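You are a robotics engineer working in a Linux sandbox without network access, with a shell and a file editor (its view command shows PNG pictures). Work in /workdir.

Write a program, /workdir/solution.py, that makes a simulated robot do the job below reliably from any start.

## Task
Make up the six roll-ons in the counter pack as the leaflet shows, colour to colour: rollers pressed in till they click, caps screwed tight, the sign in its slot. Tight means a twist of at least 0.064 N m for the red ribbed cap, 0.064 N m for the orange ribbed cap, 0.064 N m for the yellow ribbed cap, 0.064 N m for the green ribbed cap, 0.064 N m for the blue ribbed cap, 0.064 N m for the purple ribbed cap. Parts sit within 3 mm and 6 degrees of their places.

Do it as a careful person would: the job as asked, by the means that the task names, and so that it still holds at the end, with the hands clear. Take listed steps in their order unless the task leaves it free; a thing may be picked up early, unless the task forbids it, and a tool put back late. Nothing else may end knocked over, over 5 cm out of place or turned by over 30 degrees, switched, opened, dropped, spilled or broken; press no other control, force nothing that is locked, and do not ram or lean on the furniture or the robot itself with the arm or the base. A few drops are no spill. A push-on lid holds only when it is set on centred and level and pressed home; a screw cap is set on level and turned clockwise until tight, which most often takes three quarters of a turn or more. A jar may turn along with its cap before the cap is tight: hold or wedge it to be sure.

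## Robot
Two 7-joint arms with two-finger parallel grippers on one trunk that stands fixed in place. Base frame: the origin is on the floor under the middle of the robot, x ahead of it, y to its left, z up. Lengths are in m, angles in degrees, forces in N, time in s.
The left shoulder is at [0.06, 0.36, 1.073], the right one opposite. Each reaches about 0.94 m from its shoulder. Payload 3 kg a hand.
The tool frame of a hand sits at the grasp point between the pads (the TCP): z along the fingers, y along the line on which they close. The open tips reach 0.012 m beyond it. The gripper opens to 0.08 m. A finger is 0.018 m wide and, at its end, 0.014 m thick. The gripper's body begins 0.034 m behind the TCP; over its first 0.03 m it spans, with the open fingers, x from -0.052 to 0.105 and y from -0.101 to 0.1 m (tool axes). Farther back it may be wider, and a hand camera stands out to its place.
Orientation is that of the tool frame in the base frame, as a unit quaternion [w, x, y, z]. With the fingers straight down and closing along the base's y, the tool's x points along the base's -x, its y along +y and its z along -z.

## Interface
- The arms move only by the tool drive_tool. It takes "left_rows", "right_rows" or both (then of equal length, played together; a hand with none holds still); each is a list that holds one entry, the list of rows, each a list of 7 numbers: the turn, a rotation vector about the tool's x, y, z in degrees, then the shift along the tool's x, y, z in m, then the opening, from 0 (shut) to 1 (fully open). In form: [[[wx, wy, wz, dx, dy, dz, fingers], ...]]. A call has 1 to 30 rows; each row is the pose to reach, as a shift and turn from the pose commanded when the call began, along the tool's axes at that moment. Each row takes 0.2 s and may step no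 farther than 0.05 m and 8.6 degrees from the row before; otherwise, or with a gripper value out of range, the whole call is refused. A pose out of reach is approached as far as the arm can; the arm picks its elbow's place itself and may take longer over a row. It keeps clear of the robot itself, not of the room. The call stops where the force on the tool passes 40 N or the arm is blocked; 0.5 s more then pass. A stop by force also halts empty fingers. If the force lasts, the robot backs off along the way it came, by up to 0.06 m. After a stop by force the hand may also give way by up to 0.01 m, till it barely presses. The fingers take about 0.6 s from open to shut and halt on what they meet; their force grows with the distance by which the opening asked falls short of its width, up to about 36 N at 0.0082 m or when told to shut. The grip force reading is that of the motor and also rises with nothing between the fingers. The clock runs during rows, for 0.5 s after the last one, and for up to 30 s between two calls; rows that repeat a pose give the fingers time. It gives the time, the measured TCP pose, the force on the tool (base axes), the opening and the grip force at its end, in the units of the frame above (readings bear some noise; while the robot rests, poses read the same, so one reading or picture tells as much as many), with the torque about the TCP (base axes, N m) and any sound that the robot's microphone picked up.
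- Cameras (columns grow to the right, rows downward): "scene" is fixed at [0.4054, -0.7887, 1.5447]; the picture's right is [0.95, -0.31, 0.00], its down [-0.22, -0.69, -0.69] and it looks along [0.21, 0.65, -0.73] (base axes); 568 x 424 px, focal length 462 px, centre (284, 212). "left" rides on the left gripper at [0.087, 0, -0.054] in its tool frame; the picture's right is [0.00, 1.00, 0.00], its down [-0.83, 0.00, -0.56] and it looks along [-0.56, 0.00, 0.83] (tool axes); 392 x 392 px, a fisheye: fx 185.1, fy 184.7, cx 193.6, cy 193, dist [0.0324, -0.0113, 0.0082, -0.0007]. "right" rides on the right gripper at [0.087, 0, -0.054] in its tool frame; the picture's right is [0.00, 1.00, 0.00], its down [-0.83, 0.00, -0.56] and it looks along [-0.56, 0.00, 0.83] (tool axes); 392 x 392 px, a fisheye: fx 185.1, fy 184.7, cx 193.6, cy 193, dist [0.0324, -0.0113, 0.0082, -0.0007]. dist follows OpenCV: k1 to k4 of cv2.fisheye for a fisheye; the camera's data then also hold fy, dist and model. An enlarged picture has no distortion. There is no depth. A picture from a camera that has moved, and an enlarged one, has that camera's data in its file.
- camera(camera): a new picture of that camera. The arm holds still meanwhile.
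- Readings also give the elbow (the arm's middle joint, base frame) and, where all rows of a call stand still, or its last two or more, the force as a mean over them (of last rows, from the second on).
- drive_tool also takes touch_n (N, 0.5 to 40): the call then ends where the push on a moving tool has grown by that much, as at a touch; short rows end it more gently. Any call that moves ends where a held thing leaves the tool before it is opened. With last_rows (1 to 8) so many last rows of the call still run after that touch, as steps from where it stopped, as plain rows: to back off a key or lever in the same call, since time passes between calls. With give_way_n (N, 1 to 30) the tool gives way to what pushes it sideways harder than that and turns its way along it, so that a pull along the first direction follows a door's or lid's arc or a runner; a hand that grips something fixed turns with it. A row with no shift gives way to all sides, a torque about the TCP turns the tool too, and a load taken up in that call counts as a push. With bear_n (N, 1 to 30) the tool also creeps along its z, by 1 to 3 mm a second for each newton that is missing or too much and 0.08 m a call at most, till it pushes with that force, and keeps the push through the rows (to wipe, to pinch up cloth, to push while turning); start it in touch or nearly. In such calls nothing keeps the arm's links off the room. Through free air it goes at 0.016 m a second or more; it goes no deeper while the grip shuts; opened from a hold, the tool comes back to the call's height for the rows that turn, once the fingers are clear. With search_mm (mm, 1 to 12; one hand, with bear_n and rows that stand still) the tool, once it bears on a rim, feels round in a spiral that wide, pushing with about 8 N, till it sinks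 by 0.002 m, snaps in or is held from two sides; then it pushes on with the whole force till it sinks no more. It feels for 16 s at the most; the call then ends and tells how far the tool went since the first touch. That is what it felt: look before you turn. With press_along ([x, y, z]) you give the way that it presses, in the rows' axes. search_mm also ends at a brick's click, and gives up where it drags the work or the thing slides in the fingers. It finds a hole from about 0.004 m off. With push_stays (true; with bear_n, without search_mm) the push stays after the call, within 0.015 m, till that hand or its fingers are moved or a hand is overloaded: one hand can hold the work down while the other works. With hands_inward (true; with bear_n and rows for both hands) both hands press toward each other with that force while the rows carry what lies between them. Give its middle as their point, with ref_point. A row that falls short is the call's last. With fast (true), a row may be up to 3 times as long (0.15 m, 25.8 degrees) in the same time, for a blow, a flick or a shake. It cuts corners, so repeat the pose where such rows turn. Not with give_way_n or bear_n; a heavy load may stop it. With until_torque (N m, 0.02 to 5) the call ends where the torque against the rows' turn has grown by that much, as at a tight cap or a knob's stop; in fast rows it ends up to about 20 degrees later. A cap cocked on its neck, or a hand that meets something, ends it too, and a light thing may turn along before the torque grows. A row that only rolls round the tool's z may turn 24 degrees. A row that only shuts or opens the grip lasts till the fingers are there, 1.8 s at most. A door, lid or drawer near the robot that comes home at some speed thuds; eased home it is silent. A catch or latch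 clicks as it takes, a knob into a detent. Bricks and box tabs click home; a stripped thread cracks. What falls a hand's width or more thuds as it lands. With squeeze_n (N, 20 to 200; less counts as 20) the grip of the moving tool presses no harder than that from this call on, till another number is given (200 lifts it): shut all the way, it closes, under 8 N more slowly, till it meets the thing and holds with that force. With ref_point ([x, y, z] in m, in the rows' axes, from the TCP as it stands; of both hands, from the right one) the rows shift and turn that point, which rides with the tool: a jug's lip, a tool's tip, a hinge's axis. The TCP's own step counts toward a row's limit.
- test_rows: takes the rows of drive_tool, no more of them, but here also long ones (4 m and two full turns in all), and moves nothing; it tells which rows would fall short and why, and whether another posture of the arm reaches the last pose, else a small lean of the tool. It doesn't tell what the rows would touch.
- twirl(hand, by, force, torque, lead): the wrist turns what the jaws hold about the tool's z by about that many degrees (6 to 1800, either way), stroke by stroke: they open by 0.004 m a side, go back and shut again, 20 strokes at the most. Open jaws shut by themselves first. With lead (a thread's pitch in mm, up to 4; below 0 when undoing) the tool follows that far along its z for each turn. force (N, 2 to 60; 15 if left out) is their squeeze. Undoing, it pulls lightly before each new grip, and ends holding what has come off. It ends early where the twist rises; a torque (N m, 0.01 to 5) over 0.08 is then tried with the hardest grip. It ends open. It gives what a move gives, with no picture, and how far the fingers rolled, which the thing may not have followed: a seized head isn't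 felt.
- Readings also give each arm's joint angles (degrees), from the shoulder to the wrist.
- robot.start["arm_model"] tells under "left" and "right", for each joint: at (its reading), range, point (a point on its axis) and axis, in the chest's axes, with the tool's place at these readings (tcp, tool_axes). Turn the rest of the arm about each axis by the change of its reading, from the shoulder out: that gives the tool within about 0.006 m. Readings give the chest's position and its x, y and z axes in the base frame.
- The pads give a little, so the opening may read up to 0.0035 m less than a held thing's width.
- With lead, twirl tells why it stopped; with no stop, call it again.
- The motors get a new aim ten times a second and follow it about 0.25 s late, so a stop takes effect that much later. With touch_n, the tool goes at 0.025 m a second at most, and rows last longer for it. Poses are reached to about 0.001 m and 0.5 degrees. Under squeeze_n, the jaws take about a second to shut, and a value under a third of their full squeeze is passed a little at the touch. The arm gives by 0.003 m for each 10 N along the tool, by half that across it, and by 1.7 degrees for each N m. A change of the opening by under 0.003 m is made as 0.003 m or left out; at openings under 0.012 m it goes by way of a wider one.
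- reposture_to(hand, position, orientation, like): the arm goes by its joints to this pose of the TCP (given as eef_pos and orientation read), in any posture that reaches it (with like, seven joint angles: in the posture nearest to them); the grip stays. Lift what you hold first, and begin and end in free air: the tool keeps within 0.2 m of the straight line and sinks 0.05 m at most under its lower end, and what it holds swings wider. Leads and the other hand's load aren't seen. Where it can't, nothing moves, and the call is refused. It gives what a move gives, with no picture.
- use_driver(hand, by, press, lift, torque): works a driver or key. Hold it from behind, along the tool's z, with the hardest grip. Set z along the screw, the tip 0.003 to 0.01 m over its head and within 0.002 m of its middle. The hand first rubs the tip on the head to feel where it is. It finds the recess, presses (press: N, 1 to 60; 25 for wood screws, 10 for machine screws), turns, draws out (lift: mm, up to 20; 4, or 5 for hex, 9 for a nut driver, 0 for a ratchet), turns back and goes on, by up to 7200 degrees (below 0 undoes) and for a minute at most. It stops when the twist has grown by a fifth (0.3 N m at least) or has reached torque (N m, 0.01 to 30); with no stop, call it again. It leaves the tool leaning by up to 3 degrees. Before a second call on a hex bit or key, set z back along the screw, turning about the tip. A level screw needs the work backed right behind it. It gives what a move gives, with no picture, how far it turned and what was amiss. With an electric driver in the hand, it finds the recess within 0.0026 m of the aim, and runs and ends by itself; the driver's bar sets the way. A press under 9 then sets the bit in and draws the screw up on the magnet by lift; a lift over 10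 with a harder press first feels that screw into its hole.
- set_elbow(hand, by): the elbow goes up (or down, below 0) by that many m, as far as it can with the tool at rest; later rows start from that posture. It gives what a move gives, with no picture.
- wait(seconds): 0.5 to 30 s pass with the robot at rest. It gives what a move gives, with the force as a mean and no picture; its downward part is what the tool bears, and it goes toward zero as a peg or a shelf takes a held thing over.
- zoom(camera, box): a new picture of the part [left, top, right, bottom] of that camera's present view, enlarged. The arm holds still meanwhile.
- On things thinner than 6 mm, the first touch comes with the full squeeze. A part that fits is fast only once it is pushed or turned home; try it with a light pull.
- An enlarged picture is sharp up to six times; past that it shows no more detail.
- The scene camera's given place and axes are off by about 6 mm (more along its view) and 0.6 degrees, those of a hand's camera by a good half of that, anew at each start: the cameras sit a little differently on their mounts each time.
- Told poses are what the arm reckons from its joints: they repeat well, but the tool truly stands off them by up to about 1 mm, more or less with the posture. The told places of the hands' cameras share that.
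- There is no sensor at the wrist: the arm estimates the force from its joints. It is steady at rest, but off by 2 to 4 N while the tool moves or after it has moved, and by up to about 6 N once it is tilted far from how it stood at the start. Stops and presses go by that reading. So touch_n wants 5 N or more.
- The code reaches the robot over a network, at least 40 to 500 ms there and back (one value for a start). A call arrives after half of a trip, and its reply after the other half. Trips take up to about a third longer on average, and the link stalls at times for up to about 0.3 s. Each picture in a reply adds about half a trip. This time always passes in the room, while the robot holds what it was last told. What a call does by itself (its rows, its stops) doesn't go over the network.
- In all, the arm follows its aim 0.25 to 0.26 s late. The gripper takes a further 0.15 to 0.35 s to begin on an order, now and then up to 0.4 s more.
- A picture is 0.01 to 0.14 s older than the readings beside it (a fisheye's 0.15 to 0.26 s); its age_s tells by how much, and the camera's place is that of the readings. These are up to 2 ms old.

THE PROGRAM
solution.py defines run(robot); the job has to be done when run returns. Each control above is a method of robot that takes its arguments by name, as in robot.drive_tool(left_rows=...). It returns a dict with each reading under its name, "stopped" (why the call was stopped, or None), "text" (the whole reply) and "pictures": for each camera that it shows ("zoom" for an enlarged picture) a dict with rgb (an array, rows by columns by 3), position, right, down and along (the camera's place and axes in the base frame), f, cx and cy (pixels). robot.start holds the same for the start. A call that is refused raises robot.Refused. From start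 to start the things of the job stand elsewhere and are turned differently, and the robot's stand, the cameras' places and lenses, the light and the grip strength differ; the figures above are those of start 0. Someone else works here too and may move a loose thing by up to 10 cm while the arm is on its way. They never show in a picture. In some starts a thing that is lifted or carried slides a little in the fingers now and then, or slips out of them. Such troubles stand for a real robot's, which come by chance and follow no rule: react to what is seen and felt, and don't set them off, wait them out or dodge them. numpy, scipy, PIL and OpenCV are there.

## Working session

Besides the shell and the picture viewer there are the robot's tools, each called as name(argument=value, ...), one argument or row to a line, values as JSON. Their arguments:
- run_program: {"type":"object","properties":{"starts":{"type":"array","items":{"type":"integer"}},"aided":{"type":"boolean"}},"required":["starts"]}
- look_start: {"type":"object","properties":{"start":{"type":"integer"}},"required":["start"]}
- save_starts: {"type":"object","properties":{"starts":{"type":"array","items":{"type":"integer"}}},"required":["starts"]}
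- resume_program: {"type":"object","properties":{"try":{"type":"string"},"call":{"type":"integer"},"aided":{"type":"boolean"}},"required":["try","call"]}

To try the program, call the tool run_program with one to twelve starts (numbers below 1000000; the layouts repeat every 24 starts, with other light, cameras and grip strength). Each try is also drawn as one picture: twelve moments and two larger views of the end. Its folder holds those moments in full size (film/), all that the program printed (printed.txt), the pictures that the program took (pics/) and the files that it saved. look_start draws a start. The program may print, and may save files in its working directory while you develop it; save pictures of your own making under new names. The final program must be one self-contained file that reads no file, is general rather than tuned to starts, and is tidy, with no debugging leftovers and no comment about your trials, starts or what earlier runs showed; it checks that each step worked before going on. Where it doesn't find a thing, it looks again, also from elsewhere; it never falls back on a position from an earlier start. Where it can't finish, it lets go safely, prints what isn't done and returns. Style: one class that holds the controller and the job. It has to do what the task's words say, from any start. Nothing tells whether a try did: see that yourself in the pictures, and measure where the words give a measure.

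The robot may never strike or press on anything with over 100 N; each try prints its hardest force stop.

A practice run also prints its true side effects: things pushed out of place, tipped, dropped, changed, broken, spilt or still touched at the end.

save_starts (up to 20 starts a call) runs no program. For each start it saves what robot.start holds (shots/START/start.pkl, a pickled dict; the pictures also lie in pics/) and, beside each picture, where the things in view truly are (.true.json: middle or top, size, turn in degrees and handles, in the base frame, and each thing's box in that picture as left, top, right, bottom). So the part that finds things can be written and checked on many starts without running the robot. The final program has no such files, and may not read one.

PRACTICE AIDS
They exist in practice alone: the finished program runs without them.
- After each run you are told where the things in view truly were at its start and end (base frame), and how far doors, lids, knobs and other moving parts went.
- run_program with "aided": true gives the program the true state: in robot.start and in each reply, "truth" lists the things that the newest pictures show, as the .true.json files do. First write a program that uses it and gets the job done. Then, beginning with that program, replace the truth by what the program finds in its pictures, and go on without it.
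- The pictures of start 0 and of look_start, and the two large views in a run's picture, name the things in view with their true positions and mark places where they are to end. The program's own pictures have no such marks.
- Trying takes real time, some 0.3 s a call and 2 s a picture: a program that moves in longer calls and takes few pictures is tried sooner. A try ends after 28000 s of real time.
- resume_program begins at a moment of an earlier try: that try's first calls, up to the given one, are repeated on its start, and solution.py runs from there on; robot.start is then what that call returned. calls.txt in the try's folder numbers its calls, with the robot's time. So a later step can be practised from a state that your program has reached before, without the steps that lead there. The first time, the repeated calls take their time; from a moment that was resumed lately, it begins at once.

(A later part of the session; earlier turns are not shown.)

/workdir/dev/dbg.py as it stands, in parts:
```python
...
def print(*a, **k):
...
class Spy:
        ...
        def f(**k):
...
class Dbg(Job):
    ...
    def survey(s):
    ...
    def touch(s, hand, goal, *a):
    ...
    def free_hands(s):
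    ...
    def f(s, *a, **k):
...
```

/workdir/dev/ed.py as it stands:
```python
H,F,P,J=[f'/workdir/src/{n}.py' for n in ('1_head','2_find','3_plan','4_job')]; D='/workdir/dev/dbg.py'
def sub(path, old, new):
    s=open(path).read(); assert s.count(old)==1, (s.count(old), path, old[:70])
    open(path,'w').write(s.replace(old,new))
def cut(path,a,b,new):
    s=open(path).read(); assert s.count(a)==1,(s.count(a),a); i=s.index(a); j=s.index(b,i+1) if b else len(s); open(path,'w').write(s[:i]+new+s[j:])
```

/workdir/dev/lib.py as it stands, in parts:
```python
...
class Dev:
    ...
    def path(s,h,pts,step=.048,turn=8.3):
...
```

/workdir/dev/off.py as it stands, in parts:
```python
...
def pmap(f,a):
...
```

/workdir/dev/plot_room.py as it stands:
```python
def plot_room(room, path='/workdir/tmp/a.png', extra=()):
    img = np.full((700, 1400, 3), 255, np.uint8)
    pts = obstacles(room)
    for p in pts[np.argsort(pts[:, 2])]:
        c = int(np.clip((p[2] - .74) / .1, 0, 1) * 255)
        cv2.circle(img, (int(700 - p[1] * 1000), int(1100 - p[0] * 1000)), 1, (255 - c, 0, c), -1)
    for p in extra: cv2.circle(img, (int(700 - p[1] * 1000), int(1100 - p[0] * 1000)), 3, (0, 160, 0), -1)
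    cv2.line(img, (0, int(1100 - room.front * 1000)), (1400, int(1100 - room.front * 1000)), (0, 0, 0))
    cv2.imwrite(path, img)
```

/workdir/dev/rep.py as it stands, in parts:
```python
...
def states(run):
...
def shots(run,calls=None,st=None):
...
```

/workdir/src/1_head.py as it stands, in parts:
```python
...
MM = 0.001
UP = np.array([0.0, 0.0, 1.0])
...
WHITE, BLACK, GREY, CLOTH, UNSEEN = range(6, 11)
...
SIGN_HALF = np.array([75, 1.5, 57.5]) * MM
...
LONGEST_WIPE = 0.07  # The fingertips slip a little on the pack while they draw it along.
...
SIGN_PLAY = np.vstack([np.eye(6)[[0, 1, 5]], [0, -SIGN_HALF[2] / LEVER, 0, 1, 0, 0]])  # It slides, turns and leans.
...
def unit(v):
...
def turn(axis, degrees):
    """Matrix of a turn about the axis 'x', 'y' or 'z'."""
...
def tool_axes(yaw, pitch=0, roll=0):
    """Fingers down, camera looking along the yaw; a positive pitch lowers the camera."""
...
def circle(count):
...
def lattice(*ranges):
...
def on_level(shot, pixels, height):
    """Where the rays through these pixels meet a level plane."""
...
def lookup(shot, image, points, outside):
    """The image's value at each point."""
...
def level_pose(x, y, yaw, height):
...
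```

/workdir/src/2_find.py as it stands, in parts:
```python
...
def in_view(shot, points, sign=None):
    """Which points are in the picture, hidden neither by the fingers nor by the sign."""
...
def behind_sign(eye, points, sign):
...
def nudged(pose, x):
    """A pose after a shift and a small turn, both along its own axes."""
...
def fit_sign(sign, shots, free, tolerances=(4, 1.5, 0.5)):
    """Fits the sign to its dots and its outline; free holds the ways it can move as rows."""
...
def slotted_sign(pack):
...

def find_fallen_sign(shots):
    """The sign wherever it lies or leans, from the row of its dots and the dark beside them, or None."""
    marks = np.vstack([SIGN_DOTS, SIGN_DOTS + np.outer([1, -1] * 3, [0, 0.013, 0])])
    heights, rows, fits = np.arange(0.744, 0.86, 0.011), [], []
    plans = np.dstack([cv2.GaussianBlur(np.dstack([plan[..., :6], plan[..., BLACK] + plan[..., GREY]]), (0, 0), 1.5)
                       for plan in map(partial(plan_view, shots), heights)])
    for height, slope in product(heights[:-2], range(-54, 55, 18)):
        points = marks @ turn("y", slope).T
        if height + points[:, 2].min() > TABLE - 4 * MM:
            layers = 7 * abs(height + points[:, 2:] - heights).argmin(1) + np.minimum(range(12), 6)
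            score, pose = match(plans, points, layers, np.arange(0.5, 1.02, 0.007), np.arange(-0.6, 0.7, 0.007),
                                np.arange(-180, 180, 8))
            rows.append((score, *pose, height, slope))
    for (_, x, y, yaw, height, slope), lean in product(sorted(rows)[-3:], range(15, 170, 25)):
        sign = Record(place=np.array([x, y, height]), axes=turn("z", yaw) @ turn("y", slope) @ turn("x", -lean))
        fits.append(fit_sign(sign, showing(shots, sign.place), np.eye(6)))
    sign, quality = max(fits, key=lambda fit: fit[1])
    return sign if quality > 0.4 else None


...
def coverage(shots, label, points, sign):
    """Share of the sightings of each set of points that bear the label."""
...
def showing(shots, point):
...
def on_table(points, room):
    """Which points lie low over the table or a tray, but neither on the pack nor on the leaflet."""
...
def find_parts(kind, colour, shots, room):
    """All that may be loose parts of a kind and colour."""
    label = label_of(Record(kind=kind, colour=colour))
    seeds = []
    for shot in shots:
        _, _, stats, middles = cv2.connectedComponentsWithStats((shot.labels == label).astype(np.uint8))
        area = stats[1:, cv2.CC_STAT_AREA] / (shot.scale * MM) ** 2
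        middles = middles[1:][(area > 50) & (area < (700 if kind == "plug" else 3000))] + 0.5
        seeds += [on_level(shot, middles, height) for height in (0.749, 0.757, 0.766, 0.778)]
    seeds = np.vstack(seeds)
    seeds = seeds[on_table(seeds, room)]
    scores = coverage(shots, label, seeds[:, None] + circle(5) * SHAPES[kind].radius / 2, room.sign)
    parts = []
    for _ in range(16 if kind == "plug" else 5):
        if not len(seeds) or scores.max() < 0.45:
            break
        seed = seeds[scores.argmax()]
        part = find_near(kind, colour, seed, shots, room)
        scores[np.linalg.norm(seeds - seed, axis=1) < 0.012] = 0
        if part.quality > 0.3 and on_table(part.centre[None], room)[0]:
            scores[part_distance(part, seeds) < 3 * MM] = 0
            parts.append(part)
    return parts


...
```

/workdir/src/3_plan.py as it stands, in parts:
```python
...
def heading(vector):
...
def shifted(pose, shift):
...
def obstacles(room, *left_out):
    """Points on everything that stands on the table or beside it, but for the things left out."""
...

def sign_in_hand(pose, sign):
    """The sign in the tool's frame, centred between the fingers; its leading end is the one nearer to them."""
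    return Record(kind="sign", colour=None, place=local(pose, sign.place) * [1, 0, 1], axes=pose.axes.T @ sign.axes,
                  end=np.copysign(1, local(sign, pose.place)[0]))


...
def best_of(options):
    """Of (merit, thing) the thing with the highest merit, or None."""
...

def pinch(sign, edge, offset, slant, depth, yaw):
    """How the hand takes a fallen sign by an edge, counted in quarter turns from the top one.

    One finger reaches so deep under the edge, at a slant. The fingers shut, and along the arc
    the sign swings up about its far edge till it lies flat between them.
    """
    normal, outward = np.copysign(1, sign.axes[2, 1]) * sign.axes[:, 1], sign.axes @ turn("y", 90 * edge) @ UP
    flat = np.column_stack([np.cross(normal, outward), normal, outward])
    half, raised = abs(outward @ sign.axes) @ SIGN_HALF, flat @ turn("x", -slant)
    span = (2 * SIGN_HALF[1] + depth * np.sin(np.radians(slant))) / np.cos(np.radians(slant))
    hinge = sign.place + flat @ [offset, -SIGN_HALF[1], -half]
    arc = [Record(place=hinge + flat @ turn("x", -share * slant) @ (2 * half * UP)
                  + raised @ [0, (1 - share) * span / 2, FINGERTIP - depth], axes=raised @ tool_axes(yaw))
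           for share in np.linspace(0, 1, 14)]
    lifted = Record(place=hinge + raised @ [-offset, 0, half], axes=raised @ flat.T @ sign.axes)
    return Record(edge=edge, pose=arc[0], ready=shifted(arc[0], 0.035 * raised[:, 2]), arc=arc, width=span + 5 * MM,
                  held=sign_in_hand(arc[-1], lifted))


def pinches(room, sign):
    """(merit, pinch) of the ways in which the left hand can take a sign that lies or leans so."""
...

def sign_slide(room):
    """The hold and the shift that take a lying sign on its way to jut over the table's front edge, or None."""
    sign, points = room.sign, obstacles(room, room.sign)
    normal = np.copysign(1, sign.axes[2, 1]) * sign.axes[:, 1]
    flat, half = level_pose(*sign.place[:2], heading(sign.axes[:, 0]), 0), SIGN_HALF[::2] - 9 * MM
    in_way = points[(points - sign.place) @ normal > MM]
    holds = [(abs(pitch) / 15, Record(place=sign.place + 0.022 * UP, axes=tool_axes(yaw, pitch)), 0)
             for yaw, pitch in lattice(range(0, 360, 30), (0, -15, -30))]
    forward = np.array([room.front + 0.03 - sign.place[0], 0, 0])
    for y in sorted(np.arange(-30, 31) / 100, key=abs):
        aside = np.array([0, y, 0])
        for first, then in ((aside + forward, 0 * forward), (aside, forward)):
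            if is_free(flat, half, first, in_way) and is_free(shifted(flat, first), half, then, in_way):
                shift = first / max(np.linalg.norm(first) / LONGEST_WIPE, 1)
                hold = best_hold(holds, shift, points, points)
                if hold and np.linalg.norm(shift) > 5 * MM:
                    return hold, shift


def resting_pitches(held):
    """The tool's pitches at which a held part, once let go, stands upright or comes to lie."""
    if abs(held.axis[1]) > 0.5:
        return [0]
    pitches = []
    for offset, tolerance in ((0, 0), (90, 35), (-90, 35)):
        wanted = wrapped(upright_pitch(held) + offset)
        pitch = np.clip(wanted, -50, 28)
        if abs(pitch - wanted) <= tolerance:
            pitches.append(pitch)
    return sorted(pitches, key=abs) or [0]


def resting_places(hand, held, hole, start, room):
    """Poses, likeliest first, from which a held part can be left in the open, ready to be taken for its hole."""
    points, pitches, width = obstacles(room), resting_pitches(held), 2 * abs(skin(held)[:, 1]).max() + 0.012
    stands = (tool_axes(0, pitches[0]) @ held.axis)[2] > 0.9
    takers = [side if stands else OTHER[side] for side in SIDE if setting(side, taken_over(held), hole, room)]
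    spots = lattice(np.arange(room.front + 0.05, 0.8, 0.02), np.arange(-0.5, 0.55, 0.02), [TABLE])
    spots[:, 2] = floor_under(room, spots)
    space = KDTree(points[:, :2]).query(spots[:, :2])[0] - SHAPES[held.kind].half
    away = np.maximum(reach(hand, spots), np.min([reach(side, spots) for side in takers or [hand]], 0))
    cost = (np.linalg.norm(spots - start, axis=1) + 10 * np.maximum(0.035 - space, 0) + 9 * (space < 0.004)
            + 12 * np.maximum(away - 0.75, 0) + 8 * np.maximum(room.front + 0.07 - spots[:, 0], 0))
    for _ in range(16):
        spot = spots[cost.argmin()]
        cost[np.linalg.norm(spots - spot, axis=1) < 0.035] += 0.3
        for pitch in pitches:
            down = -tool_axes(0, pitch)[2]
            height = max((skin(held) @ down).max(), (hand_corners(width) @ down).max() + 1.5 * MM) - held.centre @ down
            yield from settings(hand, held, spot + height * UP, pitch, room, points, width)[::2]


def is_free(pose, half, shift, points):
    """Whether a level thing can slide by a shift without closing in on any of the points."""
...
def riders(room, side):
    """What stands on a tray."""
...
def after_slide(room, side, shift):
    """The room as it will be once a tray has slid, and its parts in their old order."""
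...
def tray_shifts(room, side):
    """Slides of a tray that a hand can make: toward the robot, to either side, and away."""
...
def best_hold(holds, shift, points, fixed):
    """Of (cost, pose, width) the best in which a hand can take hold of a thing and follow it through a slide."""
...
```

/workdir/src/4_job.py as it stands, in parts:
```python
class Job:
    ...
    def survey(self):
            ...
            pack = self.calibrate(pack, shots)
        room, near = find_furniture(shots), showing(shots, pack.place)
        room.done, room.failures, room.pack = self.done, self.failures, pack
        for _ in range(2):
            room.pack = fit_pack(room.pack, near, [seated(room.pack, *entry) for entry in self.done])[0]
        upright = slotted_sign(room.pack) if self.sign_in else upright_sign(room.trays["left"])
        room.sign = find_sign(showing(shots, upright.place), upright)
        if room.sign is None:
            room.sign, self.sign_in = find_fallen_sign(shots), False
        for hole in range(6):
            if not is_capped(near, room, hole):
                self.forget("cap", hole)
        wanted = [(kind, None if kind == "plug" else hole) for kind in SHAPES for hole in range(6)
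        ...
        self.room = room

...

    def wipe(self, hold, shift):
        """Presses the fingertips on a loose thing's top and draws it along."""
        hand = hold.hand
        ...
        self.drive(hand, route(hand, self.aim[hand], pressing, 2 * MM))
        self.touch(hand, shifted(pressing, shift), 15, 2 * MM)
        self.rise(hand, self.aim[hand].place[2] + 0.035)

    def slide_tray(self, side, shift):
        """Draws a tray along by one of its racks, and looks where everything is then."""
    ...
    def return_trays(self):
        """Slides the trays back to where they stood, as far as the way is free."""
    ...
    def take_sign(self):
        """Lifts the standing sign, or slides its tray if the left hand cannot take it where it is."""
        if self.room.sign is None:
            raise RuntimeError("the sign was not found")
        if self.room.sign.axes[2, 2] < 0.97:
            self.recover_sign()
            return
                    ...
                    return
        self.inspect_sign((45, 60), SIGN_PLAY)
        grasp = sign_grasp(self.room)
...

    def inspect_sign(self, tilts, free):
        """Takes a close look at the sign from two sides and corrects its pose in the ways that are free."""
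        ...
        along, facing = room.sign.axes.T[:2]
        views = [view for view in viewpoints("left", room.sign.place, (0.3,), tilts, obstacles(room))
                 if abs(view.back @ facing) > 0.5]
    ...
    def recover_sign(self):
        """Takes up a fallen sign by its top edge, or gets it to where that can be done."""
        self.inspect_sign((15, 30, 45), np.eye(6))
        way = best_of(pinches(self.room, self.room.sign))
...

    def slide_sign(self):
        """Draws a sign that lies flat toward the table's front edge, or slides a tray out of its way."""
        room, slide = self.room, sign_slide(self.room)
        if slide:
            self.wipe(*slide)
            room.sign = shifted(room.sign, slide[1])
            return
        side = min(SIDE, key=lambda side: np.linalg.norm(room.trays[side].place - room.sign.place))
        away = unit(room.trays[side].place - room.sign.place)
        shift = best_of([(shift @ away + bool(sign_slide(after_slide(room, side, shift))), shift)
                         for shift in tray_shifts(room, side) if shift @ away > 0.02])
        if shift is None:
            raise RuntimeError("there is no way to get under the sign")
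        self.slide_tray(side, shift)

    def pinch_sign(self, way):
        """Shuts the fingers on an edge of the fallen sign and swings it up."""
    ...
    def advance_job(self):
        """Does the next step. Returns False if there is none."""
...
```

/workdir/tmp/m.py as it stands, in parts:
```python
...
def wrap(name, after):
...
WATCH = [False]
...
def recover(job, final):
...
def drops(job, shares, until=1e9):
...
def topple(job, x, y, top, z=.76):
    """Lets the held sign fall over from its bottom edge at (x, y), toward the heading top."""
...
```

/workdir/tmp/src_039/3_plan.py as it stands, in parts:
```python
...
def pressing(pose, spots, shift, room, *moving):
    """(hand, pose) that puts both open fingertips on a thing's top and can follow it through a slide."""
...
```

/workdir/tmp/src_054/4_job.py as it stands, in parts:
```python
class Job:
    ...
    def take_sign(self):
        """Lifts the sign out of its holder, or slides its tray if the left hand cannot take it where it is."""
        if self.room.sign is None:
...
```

```bash
cd /workdir/dev && export OMP_NUM_THREADS=1 OPENBLAS_NUM_THREADS=1; cat > fs2.py <<'EOF'
from rep import *
run='063_start17'; S=states(run)
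st=S[479]; room=st['room']; P=shots(run, range(420,480), st)
c=np.array([.746,.56,.778]); print(on_table(c[None],room), room.leaflet.place, room.leaflet.yaw)
pts=c+circle(5)*.005
for p in P:
    v=in_view(p,pts,room.sign)
    if v.any(): print(p.n,p.hand,p.eye,v.sum(),lookup(p,p.labels,pts,UNSEEN), behind_sign(p.eye,pts,room.sign))
print(coverage(P,0,pts,room.sign))
for shot in showing(P,c):
    _, _, stats, middles = cv2.connectedComponentsWithStats((shot.labels == 0).astype(np.uint8))
    area = stats[1:, cv2.CC_STAT_AREA] / (shot.scale * MM) ** 2
    m=middles[1:][(area>50)&(area<3000)]+.5
    s=on_level(shot,m,.778); print(shot.n,area[area>50].round(), s*1e3, coverage(P,0,s[:,None]+circle(5)*.005,room.sign))
EOF
python3 fs2.py
```

```text
[ True] [0.94 0.28 0.74] 1.3333333333333321
426 left [0.55 0.32 1.15] 5 [0 0 0 0 0] [False False False False False]
427 left [0.55 0.32 1.15] 5 [0 0 0 0 0] [False False False False False]
433 left [0.7  0.12 1.16] 5 [0 0 0 0 0] [False False False False False]
434 left [0.7  0.12 1.16] 5 [0 0 0 0 0] [False False False False False]
441 left [0.91 0.3  1.17] 5 [0 0 0 0 0] [False False False False False]
442 left [0.91 0.3  1.17] 5 [0 0 0 0 0] [False False False False False]
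448 left [0.8  0.54 1.15] 5 [0 0 8 8 0] [False False False False False]
449 left [0.8  0.54 1.15] 5 [0 6 6 8 0] [False False False False False]
0.875
426 [1060.] [[749.43 564.24 778.  ]] [0.95]
427 [1452.  233.] [[749.45 564.14 778.  ]
 [817.   549.95 778.  ]] [0.95 0.  ]
433 [1278.] [[746.1  561.83 778.  ]] [0.9]
434 [1321.   84.] [[746.29 561.79 778.  ]
 [805.92 563.54 778.  ]] [0.9 0. ]
441 [1620.] [[746.32 561.02 778.  ]] [0.9]
442 [  78.   82. 1212.] [[980.59 434.89 778.  ]
 [795.62 445.98 778.  ]
 [746.24 560.96 778.  ]] [0.  0.  0.9]
448 [592.] [[746.6  560.87 778.  ]] [0.95]
449 [481.  69.] [[746.56 560.8  778.  ]
 [989.25 416.75 778.  ]] [0.95 0.  ]
```

```bash
cd /workdir/dev && export OMP_NUM_THREADS=1 OPENBLAS_NUM_THREADS=1; cat > fs2.py <<'EOF'
from rep import *
import off
run='063_start17'; S=states(run)
st=S[479]; room=st['room']; P=shots(run, range(420,480), st)
_fn=find_near
def fn(kind, colour, point, shots, room):
    p=_fn(kind,colour,point,shots,room); print('seed',point*1e3,'->',p.centre*1e3,p.axis,p.quality, on_table(p.centre[None],room)); return p
_fp=fit_part
def fp(part,*a,**k):
    r=_fp(part,*a,**k); print('    fit',part.centre*1e3,part.axis,'->',r.centre*1e3,r.axis,round(r.quality,2)); return r
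off.find_near=fn; off.fit_part=fp
F=find_parts('bottle',0,P,room)
EOF
python3 fs2.py
```

```text
    fit [711.06   6.47 773.  ] [0. 0. 1.] -> [712.74   7.52 745.6 ] [0.03 0.06 1.  ] 0.19
    fit [711.06   6.47 773.  ] [-0. -0. -1.] -> [711.68   4.75 760.71] [ 0.07 -0.16 -0.98] 0.19
    fit [711.68   4.75 778.  ] [-0.  0.  1.] -> [713.08  11.91 778.  ] [0. 0. 1.] 0.13
seed [711.06   6.47 757.  ] -> [711.68   4.75 760.71] [ 0.07 -0.16 -0.98] 0.19406898893392174 [ True]
    fit [711.16  10.58 754.33] [-0. -1.  0.] -> [710.66  13.21 739.78] [ 0.07 -0.79  0.61] 0.21
    fit [711.16  10.58 754.33] [ 0.  1. -0.] -> [711.06   3.18 760.9 ] [ 0.22  0.84 -0.5 ] 0.21
    fit [711.06   3.18 755.9 ] [ 0.25  0.97 -0.  ] -> [711.09   0.94 755.9 ] [0.22 0.98 0.  ] 0.2
    fit [711.06   3.18 755.9 ] [-0.25 -0.97  0.  ] -> [713.24  11.41 755.9 ] [-0.21 -0.98  0.  ] 0.19
seed [711.16  15.91 749.  ] -> [711.09   0.94 755.9 ] [0.22 0.98 0.  ] 0.20310534972693897 [ True]
    fit [714.13   3.41 760.67] [-0.   -0.91  0.41] -> [711.69   9.08 742.36] [-0.05 -0.6   0.8 ] 0.2
    fit [714.13   3.41 760.67] [ 0.    0.91 -0.41] -> [711.07   3.16 760.87] [ 0.22  0.84 -0.5 ] 0.21
    fit [711.07   3.16 755.9 ] [ 0.25  0.97 -0.  ] -> [711.1    0.93 755.9 ] [0.22 0.98 0.  ] 0.2
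    fit [711.07   3.16 755.9 ] [-0.25 -0.97  0.  ] -> [713.24  11.41 755.9 ] [-0.21 -0.98  0.  ] 0.19
seed [708.8   -1.92 766.  ] -> [711.1    0.93 755.9 ] [0.22 0.98 0.  ] 0.2030835596816862 [ True]
    fit [705.95  -8.48 755.33] [-0.38 -0.92  0.  ] -> [712.79   9.03 756.53] [-0.04 -0.64 -0.77] 0.22
    fit [705.95  -8.48 755.33] [ 0.38  0.92 -0.  ] -> [713.58   6.26 744.93] [0.05 0.61 0.79] 0.23
    fit [713.58   6.26 755.9 ] [0.08 1.   0.  ] -> [711.1    0.94 755.9 ] [0.22 0.98 0.  ] 0.2
    fit [713.58   6.26 755.9 ] [-0.08 -1.   -0.  ] -> [713.26  11.42 755.9 ] [-0.21 -0.98  0.  ] 0.2
seed [716.61  12.85 766.  ] -> [711.1    0.94 755.9 ] [0.22 0.98 0.  ] 0.2030945856863233 [ True]
    fit [715.11  11.97 754.33] [-0.38 -0.92  0.  ] -> [712.37   8.7  760.52] [-0.07 -0.73 -0.68] 0.22
    fit [715.11  11.97 754.33] [ 0.38  0.92 -0.  ] -> [713.63   6.33 744.86] [0.05 0.61 0.79] 0.24
    fit [713.63   6.33 755.9 ] [0.08 1.   0.  ] -> [711.1    0.93 755.9 ] [0.22 0.98 0.  ] 0.2
    fit [713.63   6.33 755.9 ] [-0.08 -1.   -0.  ] -> [713.25  11.41 755.9 ] [-0.21 -0.98  0.  ] 0.19
seed [709.78  -4.03 749.  ] -> [711.1    0.93 755.9 ] [0.22 0.98 0.  ] 0.20307935759251575 [ True]
```

```bash
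cd /workdir && cat > tmp/e1.py <<'EOF'
import sys
sys.path.insert(0,'/workdir/dev')
from ed import *
sub(F, '    for _ in range(16 if kind == "plug" else 5):\n', '    for _ in range(16):\n')
EOF
python3 tmp/e1.py; cd dev; export OMP_NUM_THREADS=1 OPENBLAS_NUM_THREADS=1; cat > fs2.py <<'EOF'
from rep import *
import off
run='063_start17'; S=states(run)
st=S[240]; room=st['room']; P=shots(run, range(144,240), st)[:24]+shots(run, range(144,240), st)[24:48]
print(len(P))
P=[p for p in P]
_fn=find_near; cnt=[0]
def fn(*a): cnt[0]+=1; return _fn(*a)
off.find_near=fn
for kind in ('bottle','cap'):
  for c in range(6):
    cnt[0]=0; t=time.time(); F=find_parts(kind,c,P,room); print(kind,c,cnt[0],'%.1fs'%(time.time()-t),[(tuple((f.centre*1e3).round()),round(f.quality,2)) for f in F])
EOF
cat > fs3.py <<'EOF'
from rep import *
exec(open('/workdir/dev/plot_room.py').read())
ims=[]
for run in ('063_start11','063_start19'):
    S=states(run); room=S[max(S)]['room']; plot_room(room,'/workdir/tmp/b.png'); ims.append(cv2.imread('/workdir/tmp/b.png')[100:650,:1000])
    print(run, room.sides, room.trays['left'].place, [s*1e3 for s in tray_shifts(room,'left')], S[max(S)]['tray_homes'])
cv2.imwrite('/workdir/tmp/a.png', np.vstack(ims))
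EOF
(python3 fs2.py > ../tmp/o2.txt &) ; python3 fs3.py; sleep 60; cat ../tmp/o2.txt
```

```text
063_start11 [-0.46  0.78] [0.6  0.47 0.  ] [array([-2.09, 39.95,  0.  ]), array([  2.09, -39.95,   0.  ]), array([39.95,  2.09,  0.  ]), array([ -6.28, 119.84,   0.  ]), array([  4.19, -79.89,   0.  ])] {'left': array([0.69, 0.48, 0.  ])}
063_start19 [-0.51  0.76] [0.71 0.54 0.  ] [array([-88.44, -16.66,   0.  ]), array([-7.4 , 39.31,  0.  ]), array([  7.4 , -39.31,   0.  ]), array([39.31,  7.4 ,  0.  ])] {'left': array([0.73, 0.43, 0.  ])}
48
bottle 0 8 4.6s [((np.float64(746.0), np.float64(561.0), np.float64(778.0)), np.float64(0.68)), ((np.float64(746.0), np.float64(561.0), np.float64(778.0)), np.float64(0.68))]
bottle 1 9 2.6s [((np.float64(573.0), np.float64(357.0), np.float64(782.0)), np.float64(0.84)), ((np.float64(573.0), np.float64(357.0), np.float64(782.0)), np.float64(0.84)), ((np.float64(573.0), np.float64(357.0), np.float64(782.0)), np.float64(0.84))]
bottle 2 6 1.8s [((np.float64(682.0), np.float64(631.0), np.float64(772.0)), np.float64(0.74)), ((np.float64(682.0), np.float64(631.0), np.float64(772.0)), np.float64(0.74)), ((np.float64(682.0), np.float64(631.0), np.float64(772.0)), np.float64(0.73))]
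bottle 3 6 2.7s [((np.float64(766.0), np.float64(375.0), np.float64(778.0)), np.float64(0.61))]
bottle 4 11 4.8s [((np.float64(588.0), np.float64(465.0), np.float64(778.0)), np.float64(0.82)), ((np.float64(588.0), np.float64(465.0), np.float64(778.0)), np.float64(0.82)), ((np.float64(588.0), np.float64(465.0), np.float64(778.0)), np.float64(0.82)), ((np.float64(588.0), np.float64(465.0), np.float64(778.0)), np.float64(0.82))]
bottle 5 8 2.9s [((np.float64(750.0), np.float64(520.0), np.float64(778.0)), np.float64(0.7)), ((np.float64(750.0), np.float64(520.0), np.float64(778.0)), np.float64(0.68))]
cap 0 6 3.8s [((np.float64(712.0), np.float64(6.0), np.float64(756.0)), np.float64(0.64)), ((np.float64(746.0), np.float64(561.0), np.float64(784.0)), np.float64(0.59)), ((np.float64(746.0), np.float64(561.0), np.float64(782.0)), np.float64(0.61)), ((np.float64(712.0), np.float64(6.0), np.float64(756.0)), np.float64(0.64)), ((np.float64(746.0), np.float64(561.0), np.float64(784.0)), np.float64(0.59))]
cap 1 8 3.1s [((np.float64(573.0), np.float64(358.0), np.float64(767.0)), np.float64(0.56)), ((np.float64(601.0), np.float64(-223.0), np.float64(756.0)), np.float64(0.78)), ((np.float64(601.0), np.float64(-223.0), np.float64(756.0)), np.float64(0.81)), ((np.float64(601.0), np.float64(-223.0), np.float64(756.0)), np.float64(0.78)), ((np.float64(573.0), np.float64(357.0), np.float64(767.0)), np.float64(0.62)), ((np.float64(601.0), np.float64(-223.0), np.float64(756.0)), np.float64(0.81)), ((np.float64(601.0), np.float64(-223.0), np.float64(756.0)), np.float64(0.81))]
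cap 2 6 2.6s [((np.float64(682.0), np.float64(631.0), np.float64(754.0)), np.float64(0.49)), ((np.float64(858.0), np.float64(-208.0), np.float64(750.0)), np.float64(0.74)), ((np.float64(858.0), np.float64(-208.0), np.float64(750.0)), np.float64(0.79)), ((np.float64(858.0), np.float64(-208.0), np.float64(750.0)), np.float64(0.74)), ((np.float64(682.0), np.float64(630.0), np.float64(758.0)), np.float64(0.59)), ((np.float64(681.0), np.float64(631.0), np.float64(754.0)), np.float64(0.49))]
cap 3 7 3.1s [((np.float64(659.0), np.float64(1.0), np.float64(756.0)), np.float64(0.72)), ((np.float64(659.0), np.float64(1.0), np.float64(756.0)), np.float64(0.72))]
cap 4 6 3.6s [((np.float64(753.0), np.float64(-12.0), np.float64(756.0)), np.float64(0.68)), ((np.float64(587.0), np.float64(465.0), np.float64(760.0)), np.float64(0.52)), ((np.float64(753.0), np.float64(-12.0), np.float64(756.0)), np.float64(0.68)), ((np.float64(753.0), np.float64(-12.0), np.float64(756.0)), np.float64(0.68)), ((np.float64(753.0), np.float64(-12.0), np.float64(756.0)), np.float64(0.68))]
cap 5 5 2.6s [((np.float64(818.0), np.float64(-17.0), np.float64(756.0)), np.float64(0.63)), ((np.float64(750.0), np.float64(521.0), np.float64(760.0)), np.float64(0.48)), ((np.float64(750.0), np.float64(520.0), np.float64(760.0)), np.float64(0.47)), ((np.float64(818.0), np.float64(-17.0), np.float64(756.0)), np.float64(0.63))]
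```

View /workdir/tmp/a.png

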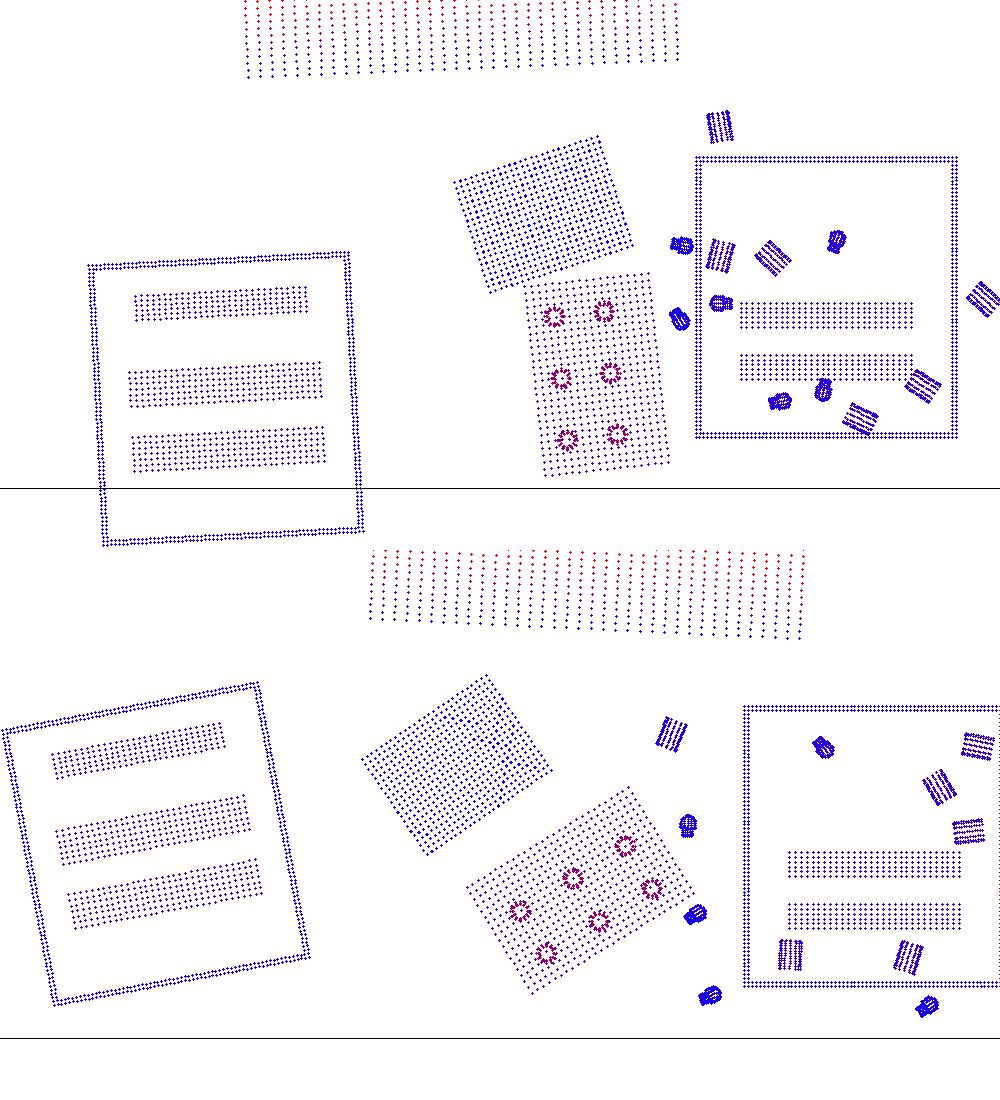

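```bash
cd /workdir && cat > tmp/e1.py <<'EOF'
import sys
sys.path.insert(0,'/workdir/dev')
from ed import *
cut(P, 'def sign_slide(room):', 'def resting_pitches(held):', '''def sign_slide(room):
    """The hold, shift and turn that take a lying sign on its way to jut over the table's front edge, or None."""
    sign, points, half = room.sign, obstacles(room, room.sign), SIGN_HALF[::2] - 9 * MM
    in_way = points[(points - sign.place) @ upper_face(sign) > MM]
    holds = [(-pitch / 15, Record(place=sign.place + 0.022 * UP, axes=tool_axes(yaw, pitch)), 0.04)
             for yaw, pitch in lattice(range(0, 360, 30), (0, -15, -30))]
    yaw, forward = heading(sign.axes[:, 0]), np.array([room.front + 0.03 - sign.place[0], 0, 0])
    for swing, y in product(sorted((0, -yaw % 90, -yaw % 90 - 90), key=abs), sorted(range(-30, 31), key=abs)):
        flat, aside = level_pose(*sign.place[:2], yaw + swing, 0), np.array([0, y / 100, 0])
        if is_free(flat, half, aside, in_way) and is_free(shifted(flat, aside), half, forward, in_way):
            shift = aside if y or abs(swing) > 4 else forward
            shift = shift / max(np.linalg.norm(shift) / LONGEST_WIPE, 1)
            hold = best_hold(holds, shift, points, points)
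            if hold and (np.linalg.norm(shift) > 5 * MM or abs(swing) > 4):
                return hold, shift, np.clip(swing, -30, 30)


''')
sub(P, '''def pinch(sign, edge, offset''', '''def upper_face(sign):
    """The direction in which the upper face of a fallen sign looks."""
    return np.copysign(1, sign.axes[2, 1]) * sign.axes[:, 1]


def pinch(sign, edge, offset''')
sub(P, 'normal, outward = np.copysign(1, sign.axes[2, 1]) * sign.axes[:, 1], sign.axes', 'normal, outward = upper_face(sign), sign.axes')
cut(J, '    def slide_sign(self):', '    def pinch_sign(self, way):', '''    def slide_sign(self):
        """Draws a sign that lies flat toward the table's front edge, or slides the left tray out of its way."""
        room, slide = self.room, sign_slide(self.room)
        if slide:
            hold, shift, swing = slide
            self.wipe(hold, shift, swing)
            room.sign = Record(place=room.sign.place + shift, axes=turn("z", swing) @ room.sign.axes)
            return
        away = unit(room.trays["left"].place - room.sign.place)
        shift = best_of([(shift @ away + bool(sign_slide(after_slide(room, "left", shift))), shift)
                         for shift in tray_shifts(room, "left") if shift @ away > 0.02])
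        if shift is None:
            raise RuntimeError("there is no way to get under the sign")
        self.slide_tray("left", shift)

''')
sub(J, '''    def wipe(self, hold, shift):
        """Presses the fingertips on a loose thing's top and draws it along."""''', '''    def wipe(self, hold, shift, swing=0):
        """Presses the fingertips on a loose thing's top, draws it along and turns it by the swing."""''')
sub(J, '''        self.touch(hand, shifted(pressing, shift), 15, 2 * MM)
''', '''        self.touch(hand, Record(place=pressing.place + shift, axes=turn("z", swing) @ pressing.axes), 15, 2 * MM)
''')
sub(J, '''        if self.room.sign.axes[2, 2] < 0.97:
''', '''        if not in_holder(self.room):
''')
sub(J, '''        """Lifts the standing sign, or slides its tray''', '''        """Lifts the sign out of its holder, or slides its tray''')
sub(P, '''def sign_in_hand(pose, sign):''', '''def in_holder(room):
    """Whether the sign stands upright on the left tray."""
    return room.sign.axes[2, 2] > 0.97 and any(thing is room.sign for thing in riders(room, "left"))


def sign_in_hand(pose, sign):''')
sub(J, 'self.inspect_sign((45, 60), SIGN_PLAY)', 'self.inspect_sign(SIGN_PLAY)')
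sub(J, 'self.inspect_sign((15, 30, 45), np.eye(6))', 'self.inspect_sign(np.eye(6))')
sub(J, 'def inspect_sign(self, tilts, free):', 'def inspect_sign(self, free):')
sub(J, 'room.sign.place, (0.3,), tilts, obstacles(room))', 'room.sign.place, (0.3,), (25, 45, 60), obstacles(room))')
sub(J, 'find_fallen_sign(shots), False', 'find_fallen_sign(shots, room.pack), False')
sub(F, '''def find_fallen_sign(shots):
    """The sign wherever it lies or leans, from the row of its dots and the dark beside them, or None."""
''', '''def find_fallen_sign(shots, pack):
    """The sign wherever it has come to rest, or None: the row of its dots shows where, unless it stands in the slot."""
''')
sub(F, "heights, rows, fits = np.arange(0.744, 0.86, 0.011), [], []", "heights, rows = np.arange(0.744, 0.86, 0.011), []")
cut(F, '    for (_, x, y, yaw, height, slope), lean in product(sorted(rows)', '    return sign if quality > 0.4 else None', '''    starts = [Record(place=np.array([x, y, height]), axes=turn("z", yaw) @ turn("y", slope) @ turn("x", -lean))
              for (_, x, y, yaw, height, slope), lean in product(sorted(rows)[-3:], range(-10, 195, 25))]
    starts += [nudged(slotted_sign(pack), np.array([x, 0, abs(x) / 2, 0, 0, 0])) for x in np.arange(-4, 5) * 8 * MM]
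    fits = [fit_sign(sign, showing(shots, sign.place), np.eye(6)) for sign in starts]
    sign, quality = max(fits, key=lambda fit: fit[1])
''')
EOF
python3 tmp/e1.py; sed -n '/^def nudged/,/^def fit_sign/p' src/2_find.py; cd dev; export OMP_NUM_THREADS=1 OPENBLAS_NUM_THREADS=1; cat > fs1.py <<'EOF'
from rep import *
def one(a):
    run, n = a
    P = shots(run, range(n, n + 66))[:48]
    S = states(run); room = S[max(k for k in S if k <= n + 70)]['room']
    t0 = time.time(); s = find_fallen_sign(P, room.pack); dt = time.time() - t0
    T = [t for p in P for t in p.truth if 'sign' in t['name']][-1]
    out = f"{a} {len(P)} {dt:.0f}s true {T['centre']} {T['tilt']} " + (f"err {(s.place - T['centre']) * 1e3} tilt {np.degrees(np.arccos(s.axes[2, 2])):.0f} slope {np.degrees(np.arcsin(s.axes[2,0])):.0f}" if s else 'none')
    if s:
        room.sign = s
        t0 = time.time(); W = list(pinches(room, s)); w = best_of(W)
        out += f" pinches {len(W)} edges {sorted({x.edge for _, x in W})} best {w and (w.edge, round(w.width * 1e3), (w.held.place * 1e3).round())} {time.time() - t0:.0f}s"
        if not w: out += f" slide {(sign_slide(room) or [0])[1:]}"
    return out
for r in pmap(one, [('063_start3', 769), ('063_start5', 770), ('063_start7', 695), ('063_start17', 733), ('063_start11', 617), ('063_start19', 721)]): print(r)
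EOF
python3 fs1.py
```

```text
def nudged(pose, x):
    """A pose after a shift and a small turn, both along its own axes."""
    return Record(place=pose.place + pose.axes @ x[:3],
                  axes=pose.axes @ Rotation.from_rotvec(x[3:] / LEVER).as_matrix())


def fit_sign(sign, shots, free, tolerances=(4, 1.5, 0.5)):
('063_start3', 769) 48 31s true [0.701, 0.054, 0.816] 7 err [ 0.31 -0.78  0.15] tilt 7 slope 7 pinches 10 edges [0] best (0, 8, array([30., -0., 46.])) 2s
('063_start5', 770) 48 34s true [0.616, 0.009, 0.817] 8 err [-0.68 -0.11  1.47] tilt 8 slope -8 pinches 18 edges [0] best (0, 8, array([30., -0., 46.])) 1s
('063_start7', 695) 48 28s true [0.672, 0.083, 0.807] 2 err [ 0.04 -0.3   0.5 ] tilt 2 slope 0 pinches 18 edges [0] best (0, 8, array([30., -0., 45.])) 1s
('063_start17', 733) 48 32s true [0.625, 0.067, 0.816] 7 err [0.32 0.32 0.62] tilt 7 slope -7 pinches 18 edges [0] best (0, 8, array([30.,  0., 46.])) 1s
('063_start11', 617) 48 34s true [0.785, 0.156, 0.741] 90 err [0.5  0.07 0.25] tilt 91 slope -0 pinches 0 edges [] best None 3s slide (array([0.  , 0.07, 0.  ]), np.float64(-17.825053072618545))
('063_start19', 721) 48 30s true [0.785, 0.243, 0.741] 90 err [-0.07  0.44  0.58] tilt 89 slope 0 pinches 0 edges [] best None 3s slide (array([0.  , 0.05, 0.  ]), np.float64(30.0))
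```

```bash
cd /workdir && (cat dev/m_sign.py dev/m_sign2.py; cat <<'EOF'
LOUD=0
wrap('wipe', lambda s, h, sh, *a: WATCH[0] and print('  wiped', h.hand, sh * 1e3, a))
def main(job):
    rng = np.random.default_rng(int(job.robot.start['left_eef_pos'][0] * 1e5))
    for _ in range(4):
        try:
            job.free_hands(); job.survey()
            while len(job.fast) < 6: job.advance_job()
            while not job.held['left']: job.take_sign()
            break
        except (RuntimeError, job.robot.Refused) as e: print('Setback', job.robot.n, e)
    WATCH[0] = True; room = job.room
    spots = lattice(np.arange(.70, .81, .01), np.arange(room.pack.place[1] + .05, room.trays['left'].place[1] - .13, .01))
    P = obstacles(room); spot = spots[KDTree(P[P[:, 2] < .8, :2]).query(spots)[0].argmax()]
    top = rng.uniform(-170, -10); foot = spot - .06 * turn('z', top)[:2, 0]
    topple(job, *foot, top, .775); print('! TOPPLE', job.robot.n); t = job.robot.t
    ok = recover(job, False); print('! ->', 'ok' if ok else 'FAILED', 'in %.0f s' % (job.robot.t - t))
    if ok: drops(job, [float(rng.choice([1.2, 2]))])
    job.return_trays()
EOF
) > tmp/m.py; cp tmp/m.py dev/m_drops2.py; python3 dev/build.py dbg tmp/m.py
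```

```text
(no output)
```

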